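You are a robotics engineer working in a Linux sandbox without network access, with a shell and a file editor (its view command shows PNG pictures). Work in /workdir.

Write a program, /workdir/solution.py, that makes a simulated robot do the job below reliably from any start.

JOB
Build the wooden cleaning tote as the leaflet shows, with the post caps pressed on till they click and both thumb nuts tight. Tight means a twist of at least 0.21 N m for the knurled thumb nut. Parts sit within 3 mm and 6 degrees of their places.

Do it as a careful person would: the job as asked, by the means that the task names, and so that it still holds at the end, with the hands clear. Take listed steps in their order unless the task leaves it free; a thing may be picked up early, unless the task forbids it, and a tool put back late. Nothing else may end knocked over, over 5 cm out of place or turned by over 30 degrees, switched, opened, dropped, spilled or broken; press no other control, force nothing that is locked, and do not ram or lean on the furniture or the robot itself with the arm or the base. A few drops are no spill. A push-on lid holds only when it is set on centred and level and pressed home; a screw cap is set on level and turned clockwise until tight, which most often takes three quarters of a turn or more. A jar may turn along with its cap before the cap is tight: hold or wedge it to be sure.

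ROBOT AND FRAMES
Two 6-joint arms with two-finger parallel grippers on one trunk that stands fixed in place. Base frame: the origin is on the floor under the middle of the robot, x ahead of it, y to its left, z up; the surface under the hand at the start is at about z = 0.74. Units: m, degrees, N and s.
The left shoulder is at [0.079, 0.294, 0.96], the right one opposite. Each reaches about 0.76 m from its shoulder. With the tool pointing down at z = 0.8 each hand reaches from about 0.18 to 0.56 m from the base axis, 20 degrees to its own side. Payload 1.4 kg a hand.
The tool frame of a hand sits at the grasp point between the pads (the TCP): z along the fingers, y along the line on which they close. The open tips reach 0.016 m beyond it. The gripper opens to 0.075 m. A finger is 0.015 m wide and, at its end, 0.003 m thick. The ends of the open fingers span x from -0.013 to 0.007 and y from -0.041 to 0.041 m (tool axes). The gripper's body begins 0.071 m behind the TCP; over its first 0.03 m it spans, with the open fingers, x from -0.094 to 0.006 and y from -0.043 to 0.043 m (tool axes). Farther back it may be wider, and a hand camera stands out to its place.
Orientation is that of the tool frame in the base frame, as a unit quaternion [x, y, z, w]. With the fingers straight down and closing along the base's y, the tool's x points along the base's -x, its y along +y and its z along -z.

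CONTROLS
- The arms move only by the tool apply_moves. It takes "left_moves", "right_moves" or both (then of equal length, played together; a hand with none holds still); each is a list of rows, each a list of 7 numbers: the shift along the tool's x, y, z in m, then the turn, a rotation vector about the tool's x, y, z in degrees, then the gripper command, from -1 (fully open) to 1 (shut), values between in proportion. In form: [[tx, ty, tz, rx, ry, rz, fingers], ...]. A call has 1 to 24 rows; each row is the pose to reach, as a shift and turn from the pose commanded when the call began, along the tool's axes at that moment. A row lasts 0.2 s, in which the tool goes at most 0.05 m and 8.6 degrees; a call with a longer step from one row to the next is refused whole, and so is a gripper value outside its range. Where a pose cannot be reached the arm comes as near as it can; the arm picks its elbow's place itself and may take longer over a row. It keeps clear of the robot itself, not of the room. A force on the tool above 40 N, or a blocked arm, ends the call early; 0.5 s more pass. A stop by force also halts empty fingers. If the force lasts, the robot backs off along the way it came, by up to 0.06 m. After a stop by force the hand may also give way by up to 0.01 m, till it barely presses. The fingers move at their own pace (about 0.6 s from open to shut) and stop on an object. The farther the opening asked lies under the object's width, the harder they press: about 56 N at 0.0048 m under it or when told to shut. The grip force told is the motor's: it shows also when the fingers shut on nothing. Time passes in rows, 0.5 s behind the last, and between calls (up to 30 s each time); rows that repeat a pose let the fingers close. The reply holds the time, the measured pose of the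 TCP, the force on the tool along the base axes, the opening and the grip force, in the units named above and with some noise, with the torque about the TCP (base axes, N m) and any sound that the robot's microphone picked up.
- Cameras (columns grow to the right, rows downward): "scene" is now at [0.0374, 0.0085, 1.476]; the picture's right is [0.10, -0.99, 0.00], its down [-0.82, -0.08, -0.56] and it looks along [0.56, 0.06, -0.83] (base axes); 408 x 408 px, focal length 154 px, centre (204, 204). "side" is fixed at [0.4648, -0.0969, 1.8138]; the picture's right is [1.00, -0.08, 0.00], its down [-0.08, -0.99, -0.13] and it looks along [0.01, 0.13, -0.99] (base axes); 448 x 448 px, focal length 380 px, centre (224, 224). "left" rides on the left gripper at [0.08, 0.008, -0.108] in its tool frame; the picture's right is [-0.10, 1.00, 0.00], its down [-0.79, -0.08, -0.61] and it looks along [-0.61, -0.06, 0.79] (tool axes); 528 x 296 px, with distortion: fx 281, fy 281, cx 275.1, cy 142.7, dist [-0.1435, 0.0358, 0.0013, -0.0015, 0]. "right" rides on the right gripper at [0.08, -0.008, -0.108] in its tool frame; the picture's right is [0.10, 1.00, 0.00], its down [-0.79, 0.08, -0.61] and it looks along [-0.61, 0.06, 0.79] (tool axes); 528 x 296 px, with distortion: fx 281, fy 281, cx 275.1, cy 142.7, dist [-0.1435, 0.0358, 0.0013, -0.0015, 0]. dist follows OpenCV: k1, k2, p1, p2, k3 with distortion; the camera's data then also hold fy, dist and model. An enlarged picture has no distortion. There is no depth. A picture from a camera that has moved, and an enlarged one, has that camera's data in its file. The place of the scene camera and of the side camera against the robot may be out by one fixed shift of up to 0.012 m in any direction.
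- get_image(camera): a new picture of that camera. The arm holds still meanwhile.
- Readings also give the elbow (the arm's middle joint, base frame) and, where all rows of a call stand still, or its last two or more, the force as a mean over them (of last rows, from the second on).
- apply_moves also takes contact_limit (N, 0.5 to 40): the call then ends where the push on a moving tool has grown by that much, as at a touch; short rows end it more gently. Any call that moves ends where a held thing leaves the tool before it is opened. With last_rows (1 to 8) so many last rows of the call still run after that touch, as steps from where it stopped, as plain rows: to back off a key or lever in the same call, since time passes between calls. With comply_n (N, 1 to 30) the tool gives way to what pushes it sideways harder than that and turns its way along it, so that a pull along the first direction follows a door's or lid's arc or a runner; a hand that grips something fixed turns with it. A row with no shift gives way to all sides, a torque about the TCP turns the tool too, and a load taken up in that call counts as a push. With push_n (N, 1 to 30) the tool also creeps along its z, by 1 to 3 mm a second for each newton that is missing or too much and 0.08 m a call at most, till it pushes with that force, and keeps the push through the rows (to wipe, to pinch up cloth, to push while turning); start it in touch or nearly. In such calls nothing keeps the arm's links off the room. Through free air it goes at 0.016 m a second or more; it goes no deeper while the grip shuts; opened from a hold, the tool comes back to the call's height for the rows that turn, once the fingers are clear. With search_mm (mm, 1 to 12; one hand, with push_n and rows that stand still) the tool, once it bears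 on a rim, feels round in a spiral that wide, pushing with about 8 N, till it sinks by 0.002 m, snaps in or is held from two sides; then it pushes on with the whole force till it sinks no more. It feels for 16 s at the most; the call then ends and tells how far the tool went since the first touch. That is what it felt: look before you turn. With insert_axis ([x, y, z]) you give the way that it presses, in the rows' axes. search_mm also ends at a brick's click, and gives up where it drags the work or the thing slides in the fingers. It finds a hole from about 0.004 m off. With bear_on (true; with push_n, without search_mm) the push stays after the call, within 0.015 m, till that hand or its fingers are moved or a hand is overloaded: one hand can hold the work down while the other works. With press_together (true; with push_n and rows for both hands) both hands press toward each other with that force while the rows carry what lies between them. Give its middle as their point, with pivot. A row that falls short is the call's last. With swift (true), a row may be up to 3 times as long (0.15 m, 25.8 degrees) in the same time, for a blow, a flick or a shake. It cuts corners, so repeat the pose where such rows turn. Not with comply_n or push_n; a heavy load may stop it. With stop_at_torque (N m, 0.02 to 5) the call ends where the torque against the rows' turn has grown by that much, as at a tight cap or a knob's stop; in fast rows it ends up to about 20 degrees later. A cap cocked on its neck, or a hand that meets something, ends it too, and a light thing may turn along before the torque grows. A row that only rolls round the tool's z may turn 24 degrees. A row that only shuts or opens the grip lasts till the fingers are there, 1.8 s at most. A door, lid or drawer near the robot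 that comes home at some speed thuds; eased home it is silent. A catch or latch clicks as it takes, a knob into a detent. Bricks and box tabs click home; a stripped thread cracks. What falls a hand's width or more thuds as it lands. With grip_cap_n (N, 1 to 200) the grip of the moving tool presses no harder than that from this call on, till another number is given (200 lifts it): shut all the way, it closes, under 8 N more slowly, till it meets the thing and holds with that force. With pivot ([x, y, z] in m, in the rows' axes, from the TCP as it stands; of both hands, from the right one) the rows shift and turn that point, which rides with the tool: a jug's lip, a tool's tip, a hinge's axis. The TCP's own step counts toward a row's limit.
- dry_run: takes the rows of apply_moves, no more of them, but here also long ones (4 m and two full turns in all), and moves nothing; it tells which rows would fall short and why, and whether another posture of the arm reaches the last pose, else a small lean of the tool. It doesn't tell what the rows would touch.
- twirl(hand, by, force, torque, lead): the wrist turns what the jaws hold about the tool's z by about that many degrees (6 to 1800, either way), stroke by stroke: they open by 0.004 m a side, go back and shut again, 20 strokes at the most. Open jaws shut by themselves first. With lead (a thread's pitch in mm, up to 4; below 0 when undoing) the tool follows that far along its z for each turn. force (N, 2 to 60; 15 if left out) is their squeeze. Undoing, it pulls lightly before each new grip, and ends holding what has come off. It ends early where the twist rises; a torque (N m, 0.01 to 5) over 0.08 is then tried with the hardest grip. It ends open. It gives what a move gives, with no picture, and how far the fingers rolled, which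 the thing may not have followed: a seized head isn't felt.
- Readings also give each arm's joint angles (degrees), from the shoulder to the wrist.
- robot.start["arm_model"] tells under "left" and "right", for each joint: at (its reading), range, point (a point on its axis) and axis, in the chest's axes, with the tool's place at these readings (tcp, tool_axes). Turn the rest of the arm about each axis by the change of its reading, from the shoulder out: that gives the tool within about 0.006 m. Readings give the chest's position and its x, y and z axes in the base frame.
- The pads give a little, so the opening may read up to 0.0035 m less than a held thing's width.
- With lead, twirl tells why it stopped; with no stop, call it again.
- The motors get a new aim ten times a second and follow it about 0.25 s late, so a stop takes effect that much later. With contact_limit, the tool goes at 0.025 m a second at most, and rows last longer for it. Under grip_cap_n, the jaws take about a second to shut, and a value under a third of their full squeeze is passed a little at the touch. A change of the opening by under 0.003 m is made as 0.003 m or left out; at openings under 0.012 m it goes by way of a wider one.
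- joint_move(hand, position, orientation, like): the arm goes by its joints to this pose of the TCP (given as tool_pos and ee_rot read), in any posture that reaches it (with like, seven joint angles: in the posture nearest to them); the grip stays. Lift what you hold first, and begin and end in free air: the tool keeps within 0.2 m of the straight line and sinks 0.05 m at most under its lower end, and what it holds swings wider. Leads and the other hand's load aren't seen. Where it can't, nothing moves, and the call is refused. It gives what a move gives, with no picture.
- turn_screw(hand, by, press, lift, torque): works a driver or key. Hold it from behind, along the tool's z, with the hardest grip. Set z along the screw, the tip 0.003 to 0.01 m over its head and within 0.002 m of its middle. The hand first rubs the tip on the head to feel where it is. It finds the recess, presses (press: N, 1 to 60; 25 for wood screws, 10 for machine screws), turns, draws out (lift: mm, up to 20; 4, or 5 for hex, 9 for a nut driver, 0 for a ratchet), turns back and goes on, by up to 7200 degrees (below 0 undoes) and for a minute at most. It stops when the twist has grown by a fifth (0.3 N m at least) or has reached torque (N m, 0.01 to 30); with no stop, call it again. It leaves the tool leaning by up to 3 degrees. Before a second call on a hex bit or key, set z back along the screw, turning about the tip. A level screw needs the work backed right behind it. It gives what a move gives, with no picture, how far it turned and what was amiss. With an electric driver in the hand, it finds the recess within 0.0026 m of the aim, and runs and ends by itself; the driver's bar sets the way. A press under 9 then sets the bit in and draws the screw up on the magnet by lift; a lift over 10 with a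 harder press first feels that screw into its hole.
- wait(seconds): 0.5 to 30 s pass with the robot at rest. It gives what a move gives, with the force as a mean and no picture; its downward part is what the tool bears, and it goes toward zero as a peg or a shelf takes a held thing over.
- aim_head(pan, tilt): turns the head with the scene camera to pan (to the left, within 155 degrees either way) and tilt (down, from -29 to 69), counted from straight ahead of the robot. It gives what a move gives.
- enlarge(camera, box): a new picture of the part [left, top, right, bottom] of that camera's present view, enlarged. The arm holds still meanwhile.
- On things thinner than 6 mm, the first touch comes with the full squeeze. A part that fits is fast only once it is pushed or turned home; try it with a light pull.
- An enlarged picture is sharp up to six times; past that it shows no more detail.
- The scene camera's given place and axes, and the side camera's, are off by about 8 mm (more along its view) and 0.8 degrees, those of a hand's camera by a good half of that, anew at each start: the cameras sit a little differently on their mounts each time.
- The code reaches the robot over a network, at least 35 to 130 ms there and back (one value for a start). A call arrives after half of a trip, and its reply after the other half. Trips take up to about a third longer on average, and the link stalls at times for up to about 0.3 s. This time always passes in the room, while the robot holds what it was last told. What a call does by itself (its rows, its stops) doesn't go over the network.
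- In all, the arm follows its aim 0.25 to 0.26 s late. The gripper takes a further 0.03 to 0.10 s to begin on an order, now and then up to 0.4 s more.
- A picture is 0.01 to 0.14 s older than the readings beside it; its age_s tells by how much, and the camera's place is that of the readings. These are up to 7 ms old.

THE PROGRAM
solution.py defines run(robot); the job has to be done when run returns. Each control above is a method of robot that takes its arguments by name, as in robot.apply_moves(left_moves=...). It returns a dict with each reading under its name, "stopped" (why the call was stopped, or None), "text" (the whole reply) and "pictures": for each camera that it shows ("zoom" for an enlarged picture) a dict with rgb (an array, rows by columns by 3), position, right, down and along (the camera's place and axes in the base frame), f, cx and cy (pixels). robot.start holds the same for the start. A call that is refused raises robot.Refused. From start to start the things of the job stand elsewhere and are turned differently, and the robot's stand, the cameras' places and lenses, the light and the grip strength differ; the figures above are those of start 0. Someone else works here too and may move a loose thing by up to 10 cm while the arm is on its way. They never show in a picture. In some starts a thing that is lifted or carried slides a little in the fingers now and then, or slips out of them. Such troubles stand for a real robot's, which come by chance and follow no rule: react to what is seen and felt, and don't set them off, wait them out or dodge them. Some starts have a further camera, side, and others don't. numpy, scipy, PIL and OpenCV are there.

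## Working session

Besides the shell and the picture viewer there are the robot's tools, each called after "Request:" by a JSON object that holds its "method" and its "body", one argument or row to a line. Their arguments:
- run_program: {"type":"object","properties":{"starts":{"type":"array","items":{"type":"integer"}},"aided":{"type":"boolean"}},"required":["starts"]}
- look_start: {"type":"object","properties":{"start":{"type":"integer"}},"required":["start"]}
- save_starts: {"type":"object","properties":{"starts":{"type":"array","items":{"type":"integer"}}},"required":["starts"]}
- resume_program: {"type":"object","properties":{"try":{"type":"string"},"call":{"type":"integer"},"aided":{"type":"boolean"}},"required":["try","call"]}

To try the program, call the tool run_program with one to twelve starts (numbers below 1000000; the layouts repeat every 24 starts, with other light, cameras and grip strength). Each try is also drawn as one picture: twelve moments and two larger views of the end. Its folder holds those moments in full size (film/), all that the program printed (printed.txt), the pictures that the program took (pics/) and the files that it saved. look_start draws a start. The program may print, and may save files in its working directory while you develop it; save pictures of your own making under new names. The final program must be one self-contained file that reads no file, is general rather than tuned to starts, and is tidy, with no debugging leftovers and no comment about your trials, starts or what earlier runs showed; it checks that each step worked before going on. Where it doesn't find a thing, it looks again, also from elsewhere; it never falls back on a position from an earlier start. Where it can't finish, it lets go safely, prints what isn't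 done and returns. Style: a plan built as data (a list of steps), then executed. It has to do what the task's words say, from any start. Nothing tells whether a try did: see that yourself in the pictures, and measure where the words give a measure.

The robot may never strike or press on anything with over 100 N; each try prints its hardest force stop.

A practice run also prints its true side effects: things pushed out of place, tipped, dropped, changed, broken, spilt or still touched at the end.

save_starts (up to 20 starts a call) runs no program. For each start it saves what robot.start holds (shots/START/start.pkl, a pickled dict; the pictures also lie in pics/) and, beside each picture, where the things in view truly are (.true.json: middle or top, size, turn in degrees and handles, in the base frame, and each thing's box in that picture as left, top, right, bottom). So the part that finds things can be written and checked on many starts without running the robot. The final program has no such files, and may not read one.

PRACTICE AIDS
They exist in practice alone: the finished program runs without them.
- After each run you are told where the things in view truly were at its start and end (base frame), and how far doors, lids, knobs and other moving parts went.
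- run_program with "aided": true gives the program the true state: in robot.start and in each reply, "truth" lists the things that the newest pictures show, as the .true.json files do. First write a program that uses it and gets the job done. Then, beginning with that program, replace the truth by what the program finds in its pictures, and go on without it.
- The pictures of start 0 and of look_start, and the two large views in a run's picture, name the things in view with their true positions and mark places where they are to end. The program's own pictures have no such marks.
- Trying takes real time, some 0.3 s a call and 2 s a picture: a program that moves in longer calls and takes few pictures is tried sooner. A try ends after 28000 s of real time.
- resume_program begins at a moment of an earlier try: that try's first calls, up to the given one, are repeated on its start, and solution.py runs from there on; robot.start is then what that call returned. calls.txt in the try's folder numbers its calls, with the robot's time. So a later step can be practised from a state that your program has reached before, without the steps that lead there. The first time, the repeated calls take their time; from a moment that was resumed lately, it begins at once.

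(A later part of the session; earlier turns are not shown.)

```bash
cd /workdir && cat src/38_world.py src/40_space.py
```

```text
# ------------------------------------------------------------------- world

# A way to rest on the table: the pose, and the turn about the vertical after which it looks the same.
Rest = namedtuple("Rest", "T period")
Kind = namedtuple("Kind", "shape count colours rests")
ON_SIDE = turn("x", 90 * DEG)
KINDS = {
    "base": Kind(base_shape(), 1, ["wood"], [Rest(np.eye(4), np.pi)]),
    "leaflet": Kind(leaflet_shape(), 1, ["white"], [Rest(turn("y", 28 * DEG), 2 * np.pi)]),
    "rack": Kind(rack_shape(), 1, ["blue", "yellow", "brown"], [Rest(np.eye(4), np.pi)]),
    "bar": Kind(bar_shape(), 1, ["brown"], [Rest(shift(z=7 * MM), np.pi), Rest(shift(z=13 * MM) @ ON_SIDE, np.pi)]),
    "post": Kind(post_shape(), 4, ["wood"],
                 [Rest(shift(z=40 * MM), np.pi / 2), Rest(shift(z=12 * MM) @ ON_SIDE, np.pi)]),
    "nut": Kind(nut_shape(), 2, ["yellow"], [Rest(shift(z=7.5 * MM), 0), Rest(shift(z=14 * MM) @ ON_SIDE, np.pi)]),
    "cap": Kind(cap_shape(), 4, ["brown"], [Rest(shift(z=11 * MM), 0), Rest(shift(z=14 * MM) @ ON_SIDE, 2 * np.pi)]),
    "panel": Kind(panel_shape(), 7, ["white", "blue", "yellow"], [Rest(shift(z=2 * MM) @ ON_SIDE, np.pi)]),
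}
GOOD_SCORE = 0.42


def resting_spread(T, mm, deg):
    """The covariance of a thing that may slide and turn on the table, in its own axes."""
    axes = adjoint(pose(rot=T[:3, :3].T))
    return axes @ spread((mm, mm, 0.2), (0.2, 0.2, deg)) @ axes.T


class Thing(Frame):
    """A part or a fixture.  Its parent is the table, the rack, the base or a tool; None while it is lost."""

    def __init__(self, belief, kind, shape):
        super().__init__(belief, None, np.eye(4), spread(0, 0))
        self.kind, self.shape = kind, shape
        self.colour, self.seat, self.rest = None, None, None

    def known(self):
        return self.parent is not None and (not isinstance(self.parent, Thing) or self.parent.known())


class World:
    """What stands where, and the means to find that out from pictures."""

    def __init__(self):
        self.belief = Belief()
        self.floor = Frame(self.belief, None, np.eye(4), spread(0, 0))
        self.table = Frame(self.belief, self.floor, shift(z=TABLE_Z), spread((0, 0, 3), 0))
        self.things = [Thing(self.belief, name, kind.shape) for name, kind in KINDS.items() for _ in range(kind.count)]
        self.things.append(Thing(self.belief, "stand", STAND))
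        self.things[-1].parent = self.floor
        self.base, self.rack = self.all("base")[0], self.all("rack")[0]
        self.head = self.table_edges = None
        for panel, y in zip(self.all("panel"), RACK_SLOTS):
            panel.seat = shift(0, y * MM, 43 * MM)
            panel.attach(self.rack, panel.seat, spread((2, 0.7, 0.3), (1.5, 0.3, 1)))

    def all(self, kind):
        return [thing for thing in self.things if thing.kind == kind]

    def children(self, parent):
        return [thing for thing in self.things if thing.parent is parent]

    def whole(self, thing):
        """The shape of a thing together with the parts that sit in it."""
        shape = Shape(thing.shape.core / MM)
        for part, T in [(thing, np.eye(4))] + [(child, child.seat) for child in self.children(thing)]:
            shape.include(part.shape, T)
        return shape

    def screens(self, picture, but=()):
        back = inverse(picture.camera.world())
        return [(t.shape, back @ t.world()) for t in self.things if t.known() and t not in but]

    def set_down(self, thing, T, rest, mm, deg):
        """Notes that a thing rests on the table, at the place and heading of T."""
        thing.rest = rest
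        T = shift(*T[:2, 3]) @ turn("z", heading(T)) @ rest.T
        thing.attach(self.table, T, resting_spread(T, mm, deg if rest.period else 0.1))

    def fit(self, picture, thing, whole=False):
        T, cov, _ = self.belief.relative(thing, picture.camera)
        if whole:
            return Fit(picture, self.whole(thing), T, cov, self.screens(picture, [thing] + self.children(thing)))
        return Fit(picture, thing.shape, T, cov, self.screens(picture, [thing]))

    def judge(self, fit, match, thing):
        """Whether a match is the thing."""
        colour = fit.colour(match.T, KINDS[thing.kind].colours)
        return match.score > GOOD_SCORE and match.evidence > 12 and colour in KINDS[thing.kind].colours + [None]

    def observe(self, picture, thing, whole=False):
        """Corrects a thing from a picture: True if it is there, False if not, None if its place is hidden."""
        fit = self.fit(picture, thing, whole)
        if fit.visible(fit.T, 100)[2] < 60:
            return None
        match = fit.best()
        if match is None or not self.judge(fit, match, thing) or fit.surprise(match) > 50:
            return False
        self.belief.update(thing, picture.camera, match)
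        thing.colour = thing.colour or fit.colour(match.T, KINDS[thing.kind].colours)
        return True

    def track(self, picture, thing):
        """Observes a thing on the table, allowing for a nudge; it counts as lost if its place is plainly empty."""
        seen = self.observe(picture, thing, True)
        if seen is False:
            thing.loosen(resting_spread(thing.T, 7, 8 if thing.rest.period else 0))
            seen = self.observe(picture, thing, True)
        if seen is False:
            if self.fit(picture, thing, True).share() < 0.5:
                return None
            thing.parent = None
        return seen

    def seeds(self, picture, kind, height, cell):
        """Places on the table where the picture has the colours of a kind and no known thing explains them."""
        u = np.argwhere(picture.painted(KINDS[kind].colours)[::3, ::3])[:, ::-1] * 3.0
        if not len(u):
            return []
        camera, rays = inverse(self.table.world()) @ picture.camera.world(), picture.rays(u)
        fall = np.minimum(rays @ camera[2, :3], -1e-3)[:, None]
        places = apply(camera, rays * (height - camera[2, 3]) / fall)[:, :2]
        ok = picture.shows(rays * -camera[2, 3] / fall, self.screens(picture), 2 * MM) & self.on_table(places, -0.03)
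        _, index, counts = np.unique(np.floor(places[ok] / cell), axis=0, return_inverse=True, return_counts=True)
        area = (3 * camera[2, 3] / picture.f) ** 2
        return [places[ok][index.ravel() == k].mean(0) for k in np.argsort(-counts)[:40]
                if counts[k] * area > 0.15 * min(cell, 0.04) ** 2]

    def find(self, picture, thing, rest):
        """Searches a whole picture for a lost thing that rests on the table in a given way."""
        size = thing.shape.ball()[1]
        cell, step = max(0.016, size / 2.2), 15 * DEG if size > 0.06 else 30 * DEG
        period, before = 100 * DEG if thing.kind == "leaflet" else rest.period or step, thing.T
        yaws = heading(before) + np.arange(-period / 2, period / 2, step)
        shape, screens, tried = self.whole(thing), self.screens(picture), []
        for seed, yaw in itertools.product(self.seeds(picture, thing.kind, rest.T[2, 3], cell), yaws):
            self.set_down(thing, shift(*seed) @ turn("z", yaw), rest, 0.6 * cell / MM, 0.4 * step / DEG)
            fit = Fit(picture, shape, *self.belief.relative(thing, picture.camera)[:2], screens)
            twists, score = fit.search(150)
            tried.append((score, fit, twists, shift(*seed) @ turn("z", yaw)))
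        found = []
        for _, fit, twists, start in sorted(tried, key=lambda t: -t[0])[:10]:
            match = fit.best(twists[:1])
            if match and self.judge(fit, match, thing) and (fit.colour(match.T, ()) or not len(shape.core)):
                core = apply(match.T, shape.core)
                if not any((other.distance(apply(inverse(T), core)) < 4 * MM).any() for other, T in screens):
                    found.append((match.evidence * match.score, match))
        thing.parent, thing.T = None, before
        if found:
            match = max(found, key=lambda f: f[0])[1]
            self.set_down(thing, picture.camera.world() @ match.T @ inverse(rest.T), rest, 30, 10)
            self.observe(picture, thing, True) or self.belief.update(thing, picture.camera, match)
        return bool(found)

    def find_lost(self, picture):
        for way in (0, 1):
            for name, kind in KINDS.items():
                for thing in self.all(name):
                    if thing.parent is None and way < len(kind.rests) and not self.find(picture, thing, kind.rests[way]):
                        break

    def map_table(self, picture):
        """Notes the outline of the grey table top."""
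        grid = np.stack(np.meshgrid(np.arange(0.25, 0.6, 2 * MM), np.arange(-0.7, 0.7, 2 * MM), TABLE_Z), -1)[:, :, 0]
        u = picture.project(apply(inverse(picture.camera.world()), grid))
        light, hues = sample(picture.rgb, u).mean(2), sample(picture.hues(), u)
        grey = (np.abs(hues) < (0.13, 0.06)).all(2) & (u > 0).all(2) & (u < picture.size).all(2)
        grey &= light > 0.6 * np.median(light[grey])
        _, labels, sizes, _ = cv2.connectedComponentsWithStats(cv2.morphologyEx(np.uint8(grey), cv2.MORPH_OPEN,
                                                                                np.ones((9, 9))))
        top = grid[labels == 1 + sizes[1:, cv2.CC_STAT_AREA].argmax()]
        self.table_edges = ConvexHull(top[:, :2]).equations

    def on_table(self, places, margin=0.0):
        """Whether places (x, y) lie over the table; for its nearest and farthest strip, the next seen part decides."""
        x, y = places[..., 0], places[..., 1]
        seen = np.stack([np.clip(x, 0.26 + max(margin, 0), 0.56), y, np.ones_like(y)], -1)
        return ((seen @ self.table_edges.T).max(-1) < -margin) & (x > 0.15) & (x < 0.8)


def stitch(tiles):
    """One picture out of enlarged parts of the same view."""
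    f = tiles[0]["f"]
    spans = np.array([[(-t["cx"], -t["cy"]), np.subtract(t["rgb"].shape[1::-1], (t["cx"], t["cy"]))] for t in tiles])
    spans = spans * f / np.array([t["f"] for t in tiles])[:, None, None]
    corner, size = spans[:, 0].min(0), tuple((spans[:, 1].max(0) - spans[:, 0].min(0)).astype(int))
    total, weight = np.zeros((*size[::-1], 3), np.float32), np.full((*size[::-1], 1), 1e-6, np.float32)
    for tile, span in zip(tiles, spans):
        scale = f / tile["f"]
        warp = np.c_[np.eye(2) * scale, span[0] - corner + (scale - 1) / 2]
        share = np.outer(*(np.bartlett(n) + 1e-3 for n in tile["rgb"].shape[:2])).astype(np.float32)
        share = cv2.warpAffine(share, warp, size)[..., None]
        total += share * cv2.warpAffine(tile["rgb"], warp, size, flags=cv2.INTER_CUBIC, borderMode=cv2.BORDER_REPLICATE)
        weight += share
    return {**tiles[0], "rgb": total / weight, "cx": -corner[0], "cy": -corner[1]}


# -------------------------------------------------------------- free space

def balls(radius, *points):
    return np.array([(*p, radius) for p in points], float)


FINGER_BALLS = np.vstack([
    balls(1.5, (5.5, 1.5, 14.5), (-2, 1.5, 13.5), (-8, 1.5, 7.5), (-14, 1.5, 1)),
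    balls(2.5, (4.5, 2.5, 6), (-3, 2.5, 3)),
    balls(3.5, (3.5, 3.5, -3), (-7, 3.5, -5), (-18, 3.5, -7)),
    balls(5, (2, 5, -15), (-11, 5, -16), (-25, 5, -17)),
    balls(8, (0, 8, -30), (-17, 8, -30), (-34, 8, -30)),
    balls(11, (0, 11, -47), (-22, 11, -47), (-46, 11, -47), (8, 11, -60), (-18, 11, -66), (-42, 11, -66),
          (-66, 11, -72), (-86, 11, -74))])
HAND_BALLS = np.vstack([
    balls(15, *itertools.product((-81, -56, -32, -7), (-30, 0, 30), (-86,))),
    balls(45, (-44, 0, -125), (-44, 0, -166)),
    balls(10, (12, 0, -124), (30, 0, -124), (48, 0, -123), (66, 0, -123))])
WRIST_BALLS = balls(38, (-45, 0, 74)) * MM
FOREARM_BALLS = balls(45, (0, 0, 0), (-60, 0, 70), (-60, 0, 130), (-60, 0, 190), (-60, 0, 245)) * MM


def filling(shape, T):
    """Balls that fill the box around a small part at pose T."""
    low, high = shape.bounds()
    radius = (high - low).min() / 2
    axes = [np.linspace(a + radius, b - radius, 1 + round((b - a - 2 * radius) / 0.016)) for a, b in zip(low, high)]
    centres = apply(T, np.array(list(itertools.product(*axes))))
    return np.c_[centres, np.full(len(centres), radius * 1.1)]


class Space:
    """The room that an arm has with a given opening and load, among the known things but those named."""

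    FAR = 0.04

    def __init__(self, world, tool, gap, load=None, but=()):
        self.tool, self.side, self.table_z = tool, tool.side, world.table.world()[2, 3]
        self.obstacles = [(thing.shape, thing.world()) for thing in world.things
                          if thing.known() and thing is not load and thing not in but]
        if not world.base.known():
            self.obstacles.append((UNSEEN, np.eye(4)))
        fingers = [np.c_[points, FINGER_BALLS[:, 3]] for points in finger_points(FINGER_BALLS[:, :3], gap)]
        hand = np.vstack([*fingers, HAND_BALLS, balls(21, (88, 8 * SIDES[self.side], -119))]) * MM
        carried = filling(load.shape, load.T) if load else np.zeros((0, 4))
        self.parts = ((6, np.vstack([carried, hand])), (3, WRIST_BALLS), (2, FOREARM_BALLS))
        self.radii = np.concatenate([part[:, 3] for _, part in self.parts])
        self.may_touch = (self.radii < 4 * MM) | (np.arange(len(self.radii)) < len(carried))

    def room(self, q):
        """For each posture the least distance to anything (negative out of reach) and the height over the table."""
        read = self.tool.as_read(q)
        ok = ((read > JOINT_LOW - 8 * DEG) & (read < JOINT_HIGH + 2 * DEG)).all(-1)
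        room, height = np.full(ok.shape, -1.0), np.zeros(ok.shape)
        frames = chain(self.side, q[ok])
        centres = np.concatenate([apply(frames[k], part[:, :3]) for k, part in self.parts], -2)
        radii = np.broadcast_to(self.radii, centres.shape[:2])
        heights = centres[..., 2] - radii - self.table_z
        gaps = np.where(self.may_touch & (heights > 0), self.FAR, np.minimum(heights, self.FAR))
        for shape, T in self.obstacles:
            corners = apply(T, shape.corners())
            near = heights + self.table_z < corners[:, 2].max() + self.FAR
            near[near] = (np.abs(centres[near] - corners.mean(0)) - radii[near][:, None]
                          < np.ptp(corners, axis=0) / 2 + self.FAR).all(1)
            if near.any():
                gaps[near] = np.minimum(gaps[near], shape.distance(apply(inverse(T), centres[near])) - radii[near])
        room[ok], height[ok] = gaps.min(1), heights.min(1)
        return room, height

    def reach(self, T, heights=(0,)):
        """The strain of holding the tool at poses T, each raised by each of the heights."""
        return np.max([strain(self.tool.as_read(backward(self.side, raised(T, h)))) for h in heights], 0)

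    def effort(self, T, heights=(0,), wanted=0.015):
        """The same, plus a cost for having less room than wanted; infinite where the arm does not fit."""
        cost = self.reach(T, heights)
        ok = np.isfinite(cost)
        if ok.any():
            room = self.room(backward(self.side, np.array([raised(T[ok], h) for h in heights])))[0].min(0)
            cost[ok] += np.where(room > wanted / 10, 3 * np.maximum(1 - room / wanted, 0) ** 2, np.inf)
        return cost

    def route(self, start, goal, wanted=0.03):
        """Four postures from start to goal; the way between them keeps the wanted distance wherever it can."""
        ends = self.room(np.array([start, goal]))
        least = min(wanted / 2.5, ends[0].min() - 1.5 * MM)

        def costs(routes):
            t = np.linspace(0, 1, count)[:, None]
            q = routes[:, :-1, None] * (1 - t) + routes[:, 1:, None] * t
            steps = norm(np.diff(forward(self.side, q)[..., :3, 3], axis=2)) + 0.05 * norm(np.diff(q, axis=2))
            room, height = (value[..., 1:] for value in self.room(q))
            burden = 30 * np.maximum(1 - room / wanted, 0) ** 2 + 10 * np.maximum(1 - height / 0.11, 0) ** 2
            blocked = ((room < least) | (height < min(0, ends[1].min() - MM))).any((1, 2))
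            return (steps * (1 + burden)).sum((1, 2)) + 1000 * blocked, (steps * burden).sum((1, 2))

        best = start + np.outer(np.linspace(0, 1, 4), goal - start)
        count = int(np.clip(norm(goal - start) / (5 * DEG), 8, 22))
        (lowest,), (burden,) = costs(best[None])
        for k, scale in enumerate((1, 0.6, 0.3, 0.6) * 6):
            if lowest < 1000 and (burden < 0.15 or k >= 4):
                break
            routes = np.repeat(best[None], 16, 0)
            routes[:, 1:3] += RANDOM.normal((0, -6, -4, 0, 0, 0), (12, 12, 12, 12, 4, 12), (16, 2, 6)) * DEG * scale
            routes[:, 1:3] = np.clip(routes[:, 1:3], JOINT_LOW + 6 * DEG, JOINT_HIGH - 6 * DEG)
            found, burdens = costs(routes)
            if found.min() < lowest:
                best, lowest, burden = routes[found.argmin()], found.min(), burdens[found.argmin()]
        if lowest >= 1000:
            raise Trouble("there is no free way for the arm")
        return best
```

```bash
cd /workdir && cat src/50_arm.py src/60_choose.py
```

```text
# --------------------------------------------------------------------- arm

FULL_GAP = 0.075
PARKED = np.array([85, -3, 108, 75, 0, 0]) * DEG
FAST, STEADY, GENTLE = 0.15, 0.06, 0.025


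class Arm:
    """Moves one arm and takes its pictures.  Poses are true ones unless they are called read or commanded."""

    def __init__(self, robot, world, side):
        self.robot, self.world, self.side = robot, world, side
        self.reply = robot.start
        self.command = self.read()
        self.opening = self.gap()
        self.parked = False
        self.tool = Tool(world.belief, side, backward(side, self.command))
        self.mount = inverse(self.command) @ camera_pose(robot.start["pictures"][side])
        self.camera = Camera(world.belief, self.tool, self.mount, spread((3, 3, 5.5), 0.3))

    def read(self):
        turned = Rotation.from_quat(self.reply[self.side + "_ee_rot"]).as_matrix()
        return pose(self.reply[self.side + "_tool_pos"], turned)

    def gap(self):
        return self.reply[self.side + "_finger_gap"]

    def load(self):
        return next(iter(self.world.children(self.tool)), None)

    def space(self, gap=None, but=()):
        return Space(self.world, self.tool, self.gap() if gap is None else gap, self.load(), but)

    def aim(self, T):
        """What is read when the tool truly is at T."""
        q = backward(self.side, T)
        if not np.isfinite(q).all():
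            raise Trouble("a place is out of reach")
        return forward(self.side, self.tool.as_read(q))

    def note(self, reply):
        self.reply, self.parked = reply, False
        q = backward(self.side, self.read())
        if np.isfinite(q).all():
            self.tool.moved(q)

    def send(self, commands, **options):
        """Plays a row for each commanded pose, and more rows where a step is too long for one."""
        fingers = float(np.clip(1 - 2 * self.opening / FULL_GAP, -1, 1))
        poses = []
        for A, B in zip([self.command, *commands], commands):
            step = to_twist(inverse(A) @ B)
            count = 1 + int(max(norm(step[:3]) / 0.04, norm(step[3:]) / (7.5 * DEG)))
            poses += [between(A, B, (k + 1) / count) for k in range(count)]
        for first in range(0, len(poses), 24):
            batch = poses[first:first + 24]
            twists = [to_twist(inverse(self.command) @ T) for T in batch]
            rows = [[*map(float, v[:3]), *map(float, v[3:] / DEG), fingers] for v in twists]
            self.note(self.robot.apply_moves(**{self.side + "_moves": rows}, **options))
            self.command = self.read() if self.reply["stopped"] or options else batch[-1]
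            if self.reply["stopped"] and not options:
                raise Trouble("the arm was stopped: " + str(self.reply["stopped"]))

    def follow(self, commands, speed):
        """Leads the command through some poses, at a speed in m/s, starting and ending gently."""
        commands = [self.command, *commands]
        legs = [to_twist(inverse(A) @ B) for A, B in zip(commands, commands[1:])]
        marks = np.cumsum([0] + [max(norm(v[:3]), 0.25 * norm(v[3:]), 1e-9) for v in legs])
        count = int(np.ceil(marks[-1] / (0.2 * speed))) + 2 * (marks[-1] > 0.02)
        pace = np.minimum(np.minimum(np.arange(count) + 1, count - np.arange(count)), 3)
        places = np.interp(np.cumsum(pace) / pace.sum() * marks[-1], marks, np.arange(len(marks)))
        self.send([between(commands[k], commands[k + 1], t - k) for t in places for k in [min(int(t), len(legs) - 1)]])

    def swing(self, q):
        """Goes round all that is known to a posture."""
        route = self.space(max(self.gap(), self.opening)).route(self.tool.true(self.tool.q), q)
        postures = [a + (b - a) * t for a, b in zip(route, route[1:]) for t in np.linspace(0, 1, 11)[1:]]
        self.command = self.read()
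        self.follow([forward(self.side, self.tool.as_read(q)) for q in postures], FAST)

    def travel(self, T):
        self.swing(self.tool.true(backward(self.side, self.aim(T))))

    def park(self):
        if not self.parked:
            self.swing(PARKED * (SIDES[self.side], 1, 1, 1, 1, 1))
            self.parked = True

    def glide(self, T, speed=STEADY):
        """Goes straight to T, by as much as the tool is away from it."""
        start = self.tool.world()
        self.command = self.read()
        self.follow([self.aim(between(start, T, share)) for share in (0.25, 0.5, 0.75, 1)], speed)

    def rise(self, height, speed=STEADY):
        """Goes straight up, as far as the arm reaches and no nearer to anything overhead."""
        poses = raised(self.tool.world(), np.linspace(0, height, 12))
        room = self.space().room(backward(self.side, poses))[0]
        blocked = (room < -0.5) | ((room < 4 * MM) & (room < np.maximum.accumulate(room) - 4 * MM))
        self.glide(poses[max(0, blocked.argmax() - 1) if blocked.any() else -1], speed)

    def miss(self, T, points):
        """How far points that ride with the tool are from where they would be with the tool at T."""
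        return apply(self.tool.world(), points) - apply(T, points)

    def settle(self, T, points, across, height, tries=6):
        """Works against sag and friction until the points are within the given distances of their places."""
        for _ in range(tries):
            miss = self.miss(T, points)
            if norm(miss[:, :2]).max() < across and np.abs(miss[:, 2]).max() < height:
                return True
            self.send([self.command @ from_twist(0.75 * to_twist(inverse(self.read()) @ self.aim(T)))])
        return False

    def grip(self, opening):
        self.opening = opening
        self.send([self.command])

    def snap(self, box=None):
        if box is None:
            data = self.robot.get_image(camera=self.side)["pictures"][self.side]
        else:
            data = self.robot.enlarge(camera=self.side, box=[int(v) for v in box])["pictures"]["zoom"]
        self.tool.moved(backward(self.side, camera_pose(data) @ inverse(self.mount)))
        return Picture(data, self.camera)

    def look(self, around=None, radius=0.0):
        """A picture with the hand masked out, enlarged around a point if one is given."""
        box = None
        if around is not None:
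            lens = self.robot.start["pictures"][self.side]
            point = apply(inverse(self.camera.world()), around)
            size = np.array(lens["rgb"].shape[1::-1])
            half = size * np.clip(lens["f"] * radius / point[2] / size[1], 0.1, 0.5)
            middle = np.clip(point[:2] / point[2] * lens["f"] + (lens["cx"], lens["cy"]), half, size - half)
            box = np.r_[middle - half, middle + half]
        picture = self.snap(box)
        tips = np.vstack([FINGER_BACK[:3], FINGER_FRONT[:4]])
        roots = np.vstack([FINGER_BACK[2:], FINGER_FRONT[3:], FINGER_ROOT, [(7, 0, -13)]])
        body = np.array([(x, y, z) for x, z in ((-60, -25), (-40, -100)) for y in (-100, 100)])
        for points in finger_points(tips, self.gap()) + finger_points(roots, self.gap()) + [body]:
            picture.cover(apply(inverse(self.camera.T), points * MM))
        return picture

    def find_fingers(self):
        """Learns where the camera sits on the hand."""
        for opening, box in ((0.008, (140, 80, 410, 230)), (0.037, (140, 80, 410, 230)), (FULL_GAP, None)):
            self.grip(opening)
            picture = self.snap(box)
            match = Fit(picture, fingers_shape(self.gap()), *self.world.belief.relative(self.tool, self.camera)[:2]).best()
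            if match and match.score > 0.6:
                self.world.belief.update(self.tool, self.camera, match)


# ----------------------------------------------------------------- choices

def hold(tilt, pad, lowest):
    """The tool's pose on a part: a point (x, z) of the pads on the part's axis, the fingertips at a height."""
    T = pointing(np.zeros(3), 0, tilt * DEG) @ shift(-pad[0] * MM, 0, -pad[1] * MM)
    tips = apply(T, np.array([(7, 0, 16), (-4, 0, 15)]) * MM)
    return raised(T, lowest * MM - tips[:, 2].min())


def turns(count):
    return turn("z", np.arange(count) * 2 * np.pi / count)


def tilt_cost(holds):
    return (np.arccos(np.clip(-holds[:, 2, 2], -1, 1)) / (30 * DEG)) ** 2


class Handling:
    """How a kind of part is taken and put in.  Sizes are given in mm.

    The first `exact` holds serve for assembly, the rest for moving it about.  Entry is the height
    over its seat at which it meets its opening, release the greatest at which it may be let go.
    """

    def __init__(self, width, opening, lift, entry, release, symmetry, two_sided, holds, exact):
        self.width, self.opening, self.lift, self.entry, self.release = np.array(
            [width, opening, lift, entry, release]) * MM
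        self.turns = turns(symmetry)
        self.alike = np.concatenate([self.turns, self.turns @ turn("x", np.pi)]) if two_sided else self.turns
        self.holds, self.exact = np.array(holds), exact


TILTS = (0, 15, -15, 30, -28, 42)
HANDLING = {
    "post": Handling(24, 46, 50, 87, 8, 4, True, [hold(t, (-3, 2), 12) for t in (0, 15, 30, -15)]
                     + [hold(t, (1, 9), 16) for t in (45, 60, -30, -45)], 4),
    "panel": Handling(4, 24, 85, 75, 52, 2, False, [hold(t, (-3, 2), 13) for t in (0, 15, 30, -15, -30)], 5),
    "cap": Handling(28, 50, 45, 7, 7, 24, False, [hold(t, (0, 9), -8) for t in TILTS], 1),
    "nut": Handling(28, 50, 45, 11, 8, 24, True, [hold(t, (0, 9), -5) for t in TILTS], 1),
    "bar": Handling(26, 48, 45, 25, 8, 2, True,
                    [shift(x) @ hold(t, (0, 9), -4.5) for x in (0, -0.04, 0.04, -0.06) for t in TILTS], 3),
}
# Turns of the tool about its pads, for parts that it cannot meet squarely; they turn along as the fingers shut.
SKEWS = np.array([shift(z=9 * MM) @ turn("x", a * DEG) @ turn("z", b * DEG) @ shift(z=-9 * MM)
                  for a in (0, -13, 13) for b in (0, -13, 13)])

# A place in the base's frame for a part; ways_in are alternative lists of offsets that lead to above it.
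Seat = namedtuple("Seat", "name kind colour T ways_in", defaults=([[np.eye(4)]],))
# A way to carry a part: its grasp (the tool in the part's frame) and the hold that this amounts to.
Carry = namedtuple("Carry", "cost arm thing grasp hold")
# A way to move a fixture: its grasp, the poses that it passes, and the loose parts in its way.
Haul = namedtuple("Haul", "cost arm grasp path blockers")


def outline(shape, T):
    """Points round the area that a shape covers, seen from above; T may be a stack of poses."""
    (x0, y0, _), (x1, y1, _) = shape.bounds()
    corners = np.array([(x0, y0, 0), (x1, y0, 0), (x1, y1, 0), (x0, y1, 0)])
    return apply(T, np.linspace(corners, np.roll(corners, -1, 0), 8, endpoint=False).reshape(-1, 3))[..., :2]


def footprint(thing):
    return apply(thing.world(), thing.shape.corners())[:, :2]


class Ground:
    """A map of the distance to the nearest of some convex areas, and to the table's edge if that is given."""

    CORNER, CELL = np.array([0.0, -0.8]), 2 * MM

    def __init__(self, areas, table_edges=None):
        free = np.ones((800, 450), np.uint8)
        if table_edges is not None:
            places = np.stack(np.meshgrid(np.arange(450), np.arange(800)), -1) * self.CELL + self.CORNER
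            free[(places @ table_edges[:, :2].T + table_edges[:, 2]).max(-1) > 0.02] = 0
        for points in areas:
            cv2.fillConvexPoly(free, cv2.convexHull(self.cells(points.reshape(-1, 2))), 0)
        self.distances = cv2.distanceTransform(free, cv2.DIST_L2, 5) * self.CELL

    def cells(self, points):
        return np.round((points - self.CORNER) / self.CELL).astype(np.int32)

    def clearance(self, points):
        """The least distance over the last but one axis of the points."""
        cells = np.clip(self.cells(points), 0, (449, 799))
        return self.distances[cells[..., 1], cells[..., 0]].min(-1)


def grid(xs, ys, yaws):
    """Poses on the table, by place and heading."""
    x, y = np.meshgrid(xs, ys)
    return shift(x.reshape(-1, 1), y.reshape(-1, 1)) @ turn("z", np.asarray(yaws))


class Planner:
    """Chooses arms, grasps and places by the effort that they take."""

    def __init__(self, world, arms):
        self.world, self.arms = world, arms
        self.reserved = []

    def loose(self, kind=None, colour=None):
        """The known parts that are still to be put in."""
        return [t for t in self.world.things if t.kind in HANDLING and t.known() and t.parent is not self.world.base
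                and kind in (None, t.kind) and colour in (None, t.colour)]

    def picks(self, arm, thing, skews=SKEWS[:1]):
        """For each hold the least effort of taking a part, and the grasp for that."""
        way, where = HANDLING[thing.kind], thing.world()
        T = where @ way.alike[:, None] @ way.holds[:, None, None] @ skews
        level = np.broadcast_to((np.abs(T[..., :1, 2, 1]) < 0.12) & (T[..., :1, 2, 2] < -0.4), T.shape[:3])
        tips = apply(T, np.vstack(finger_points(FINGER_BACK[1:2], way.opening)) * MM)[..., 2].min(-1)
        T = raised(T, np.maximum(self.world.table.world()[2, 3] + 2.2 * MM - tips, 0))
        cost = np.full(level.shape, np.inf)
        cost[level] = arm.space(way.opening, [thing]).effort(T[level], np.array([0, 0.2, 0.5, 1]) * way.lift)
        cost = (cost + 12 * norm(skews[:, :3, :3] - np.eye(3)).sum(1)).reshape(len(T), -1)
        best = T.reshape(len(T), -1, 4, 4)[np.arange(len(T)), cost.argmin(1)]
        return cost.min(1) + tilt_cost(way.holds) + 15 * np.abs(way.holds[:, 0, 3]), inverse(where) @ best

    def placings(self, arm, seat, holds, part=None):
        """For each hold the least effort of putting a part in its seat, and the turn in the seat for that."""
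        way = HANDLING[seat.kind]
        T = self.world.base.world() @ seat.T @ way.turns[None] @ holds[:, None]
        space = Space(self.world, arm.tool, way.width + 0.016, but=[part])
        cost = space.effort(T, np.linspace(way.release, way.entry + 0.025, 4), 0.012)
        cost += np.minimum(space.effort(T, [8 * MM], 0.012), 1)
        return cost.min(1), way.turns[cost.argmin(1)]

    def seat_costs(self, arm, seat):
        way = HANDLING[seat.kind]
        return np.r_[self.placings(arm, seat, way.holds[:way.exact])[0], np.full(len(way.holds) - way.exact, np.inf)]

    def carry(self, seat):
        """The easiest way to bring one of the loose parts straight to a seat."""
        found = []
        for arm in self.arms:
            placing = self.seat_costs(arm, seat)
            for thing in self.loose(seat.kind, seat.colour) if np.isfinite(placing).any() else ():
                picking, grasps = self.picks(arm, thing)
                k = np.argmin(picking + placing)
                found.append(Carry(picking[k] + placing[k], arm, thing, grasps[k], HANDLING[seat.kind].holds[k]))
        return min(found, key=lambda carry: carry.cost, default=None)

    def spots(self, thing):
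        """Free poses on the table for a part, by place and by twelve headings, and a cost for their lack of room."""
        others = [footprint(t) for t in self.world.things if t.known() and t is not thing and t.kind != "stand"
                  and not isinstance(t.parent, Tool)]
        ground = Ground(others + self.reserved, self.world.table_edges)
        T = grid(np.arange(0.27, 0.59, 0.02), np.arange(-0.56, 0.57, 0.025), np.arange(12) * 30 * DEG)
        room = ground.clearance(outline(thing.shape, T))
        cost = np.where(room > 0.022, 2 * np.maximum(1 - room / 0.06, 0) ** 2, np.inf)
        some = np.isfinite(cost).any(1)
        return self.world.table.world() @ T[some] @ KINDS[thing.kind].rests[0].T, cost[some]

    def ferry(self, thing, seat=None, held=None):
        """A way to set a part upright on a free spot from which it can go to a seat, and that spot."""
        way = HANDLING[thing.kind]
        spots, spot_costs = self.spots(thing)
        onward, options = np.full(spot_costs.shape, np.inf), []
        for arm in self.arms:
            space = arm.space(way.opening, [thing])
            reach = np.array([space.reach(spots @ T, (0, way.lift)) for T in way.holds])
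            later = self.seat_costs(arm, seat) if seat else np.where(np.arange(len(reach)) < way.exact, 0, np.inf)
            onward = np.minimum(onward, (reach + (later + tilt_cost(way.holds))[:, None, None]).min(0))
            if held is None:
                options += [(Carry(cost, arm, thing, grasp, T), costs) for cost, grasp, T, costs
                            in zip(*self.picks(arm, thing, SKEWS), way.holds, reach) if np.isfinite(cost)]
            elif held is arm:
                T = inverse(thing.T)
                options.append((Carry(0, arm, thing, T, T), space.reach(spots @ T, (0, way.lift))))
        step = max(1, 12 // len(way.turns))
        onward = np.minimum(np.min([np.roll(onward, k, 1) for k in range(0, 12, step)], 0), 8)
        spot_costs = spot_costs + onward + 2 * norm(spots[..., :2, 3] - thing.world()[:2, 3])
        best = (np.inf, None, None)
        for carry, costs in sorted(options, key=lambda option: option[0].cost)[:8]:
            near = np.unravel_index(np.argsort(costs + spot_costs, None)[:60], costs.shape)
            space = Space(self.world, carry.arm.tool, way.opening, but=[thing])
            costs = carry.cost + spot_costs[near] + space.effort(spots[near] @ carry.hold, (0, way.lift / 2, way.lift))
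            if costs.min() < best[0]:
                best = costs.min(), carry, spots[near][costs.argmin()]
        if best[1] is None:
            raise Trouble(f"no arm can move a {thing.kind} to a free spot")
        return best[1]._replace(cost=best[0]), best[2]

    def haul(self, fixture, goal, grasps, opening, handle=None):
        """The easiest way to move the base or the rack along the table to a goal."""
        world, start = self.world, fixture.world()
        path = np.array([between(start, goal, share) for share in np.linspace(0, 1, 9)])
        fixed = [t for t in world.things if t.known() and t.kind in ("base", "rack", "leaflet") and t is not fixture]
        swept = outline(fixture.shape, path)
        room = Ground([footprint(t) for t in fixed]).clearance(swept)
        if room.min() < min(0.02, room[0] - 3 * MM, room[-1] - 3 * MM) or room[1:].min() <= 0:
            return Haul(np.inf, None, None, path, [])
        lane = Ground([swept[k:k + 2] for k in range(8)])
        blockers = [t for t in self.loose() if t.parent is world.table and lane.clearance(footprint(t)) < 0.018]
        found = []
        for arm in self.arms:
            space = arm.space(opening, [handle])
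            cost = np.max([space.reach(T @ grasps, (0, 0.04)) for T in path[::2]], 0) + tilt_cost(grasps)
            easy = np.argsort(cost)[:12]
            cost = cost[easy] + space.effort(start @ grasps[easy], (0, 0.02, 0.04, 0.06), 0.01)
            found.append(Haul(cost.min() / 2 + 1.5 * len(blockers), arm, grasps[easy[cost.argmin()]], path, blockers))
        return min(found, key=lambda haul: haul.cost)

    def best_haul(self, fixture, goals, costs, *how):
        """Tries the goals from the cheapest on, while a better sum may still come."""
        best = Haul(np.inf, None, None, None, [])
        for k in np.argsort(costs)[:150]:
            if costs[k] >= best.cost:
                break
            haul = self.haul(fixture, goals[k], *how)
            if haul.cost + costs[k] < best.cost:
                best = haul._replace(cost=haul.cost + costs[k])
        if best.arm is None:
            raise Trouble(f"there is no way to move the {fixture.kind}")
        return best

    def reach_costs(self, arm, kind, poses, heights):
        """The least strain of holding a part at each of some poses, in any hold that serves for assembly."""
        way, space = HANDLING[kind], arm.space()
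        holds = way.holds[:way.exact]
        return np.min([space.reach(poses[:, None] @ way.turns[::1 + len(way.turns) // 20] @ T, heights).min(1) + cost
                       for T, cost in zip(holds, tilt_cost(holds))], 0)

    def work_costs(self, poses, seats):
        """How hard it is to fill the seats with the base at each of some poses."""
        total = np.zeros(len(poses))
        for seat in reversed(seats):
            ok, way, costs = np.isfinite(total), HANDLING[seat.kind], []
            parts = np.array([t.world() for t in self.loose(seat.kind)]).reshape(-1, 4, 4)
            for arm in self.arms:
                away = np.isinf(self.reach_costs(arm, seat.kind, parts, (0,))).mean() if len(parts) else 0
                fetching = (np.inf if away > 0.8 else 0) if seat.kind == "panel" else away
                costs.append(fetching + self.reach_costs(arm, seat.kind, poses[ok] @ seat.T, (0, way.entry + 0.03)))
            total[ok] += np.min(costs, 0)
        return total

    def base_haul(self, seats):
        """How to bring the base to where the arms can work on it; None if it stands well."""
        world, start = self.world, self.world.base.world()
        goals = world.table.world() @ grid(np.arange(0.32, 0.5, 0.015), np.arange(-0.22, 0.23, 0.02),
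                                           heading(start) + np.arange(-90, 91, 15) * DEG).reshape(-1, 4, 4)
        fixed = [footprint(t) for t in world.things if t.known() and t.kind in ("rack", "leaflet")]
        room = Ground(fixed + self.reserved[:1], world.table_edges).clearance(outline(world.base.shape, goals))
        goals, room = goals[room > 0.022], room[room > 0.022]
        costs = self.work_costs(goals, seats) + 3 * np.maximum(1 - room / 0.05, 0) ** 2
        costs += 3 * norm(goals[:, :2, 3] - start[:2, 3]) + 0.5 * np.abs(wrap(heading(goals) - heading(start)))
        grasps = np.concatenate([shift(x * MM, y * MM) @ turns(12) @ hold(tilt, (-3, 2), 124)
                                 for x, y in MIDDLES for tilt in (0, 15, 30)])
        haul = self.best_haul(world.base, goals, costs, grasps, 0.04)
        return haul if haul.cost + 1 < self.work_costs(start[None], seats)[0] else None

    def rack_haul(self):
        """How to draw the rack near by one of its panels; None if all of them are within reach."""
        rack, way = self.world.rack, HANDLING["panel"]
        panels, start = self.world.children(rack), rack.world()
        moves = grid(np.arange(-0.2, 0.01, 0.0125), np.arange(-0.08, 0.081, 0.02), np.arange(-10, 11, 10) * DEG)
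        goals = (shift(*start[:3, 3]) @ moves @ pose(rot=start[:3, :3])).reshape(-1, 4, 4)
        goals = np.concatenate([start[None], goals])
        costs = np.min([np.max([self.reach_costs(arm, "panel", goals @ panel.seat, (0, way.lift + 0.01))
                                for panel in panels], 0) for arm in self.arms], 0)
        if costs[0] < 2:
            return None, None
        room = Ground([], self.world.table_edges).clearance(np.minimum(outline(rack.shape, goals), (0.58, 1)))
        costs = np.where(room > 0.015, costs + 12 * norm(goals[:, :2, 3] - start[:2, 3]), np.inf)
        costs += 3 * np.abs(wrap(heading(goals) - heading(start)))
        handle = min(panels, key=lambda panel: panel.world()[0, 3])
        grasps = (handle.T @ way.turns[:, None] @ way.holds).reshape(-1, 4, 4)
        return self.best_haul(rack, goals, costs, grasps, way.opening, handle), handle

    def views(self, arm, point):
        """Tool poses from which the hand's camera sees a point, with their effort."""
        T = np.concatenate([pointing(point, np.arange(24) * 15 * DEG, tilt * DEG)
                            @ shift(distance * np.sin(angle) - 0.08, 0, 0.108 - distance * np.cos(angle))
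                            for tilt in (-20, 0, 15, 30) for distance in (0.27, 0.34) for angle in (0.35, 0.55)])
        cost = arm.space(FULL_GAP).effort(T, wanted=0.06) + 20 * np.maximum(TABLE_Z + 0.16 - T[:, 2, 3], 0)
        eyes = (T @ arm.mount)[:, :3, 3]
        cost[[STAND.hides(point[None], eye, 0.01)[0] for eye in eyes]] = np.inf
        return T[cost < 2.5], cost[cost < 2.5]
```

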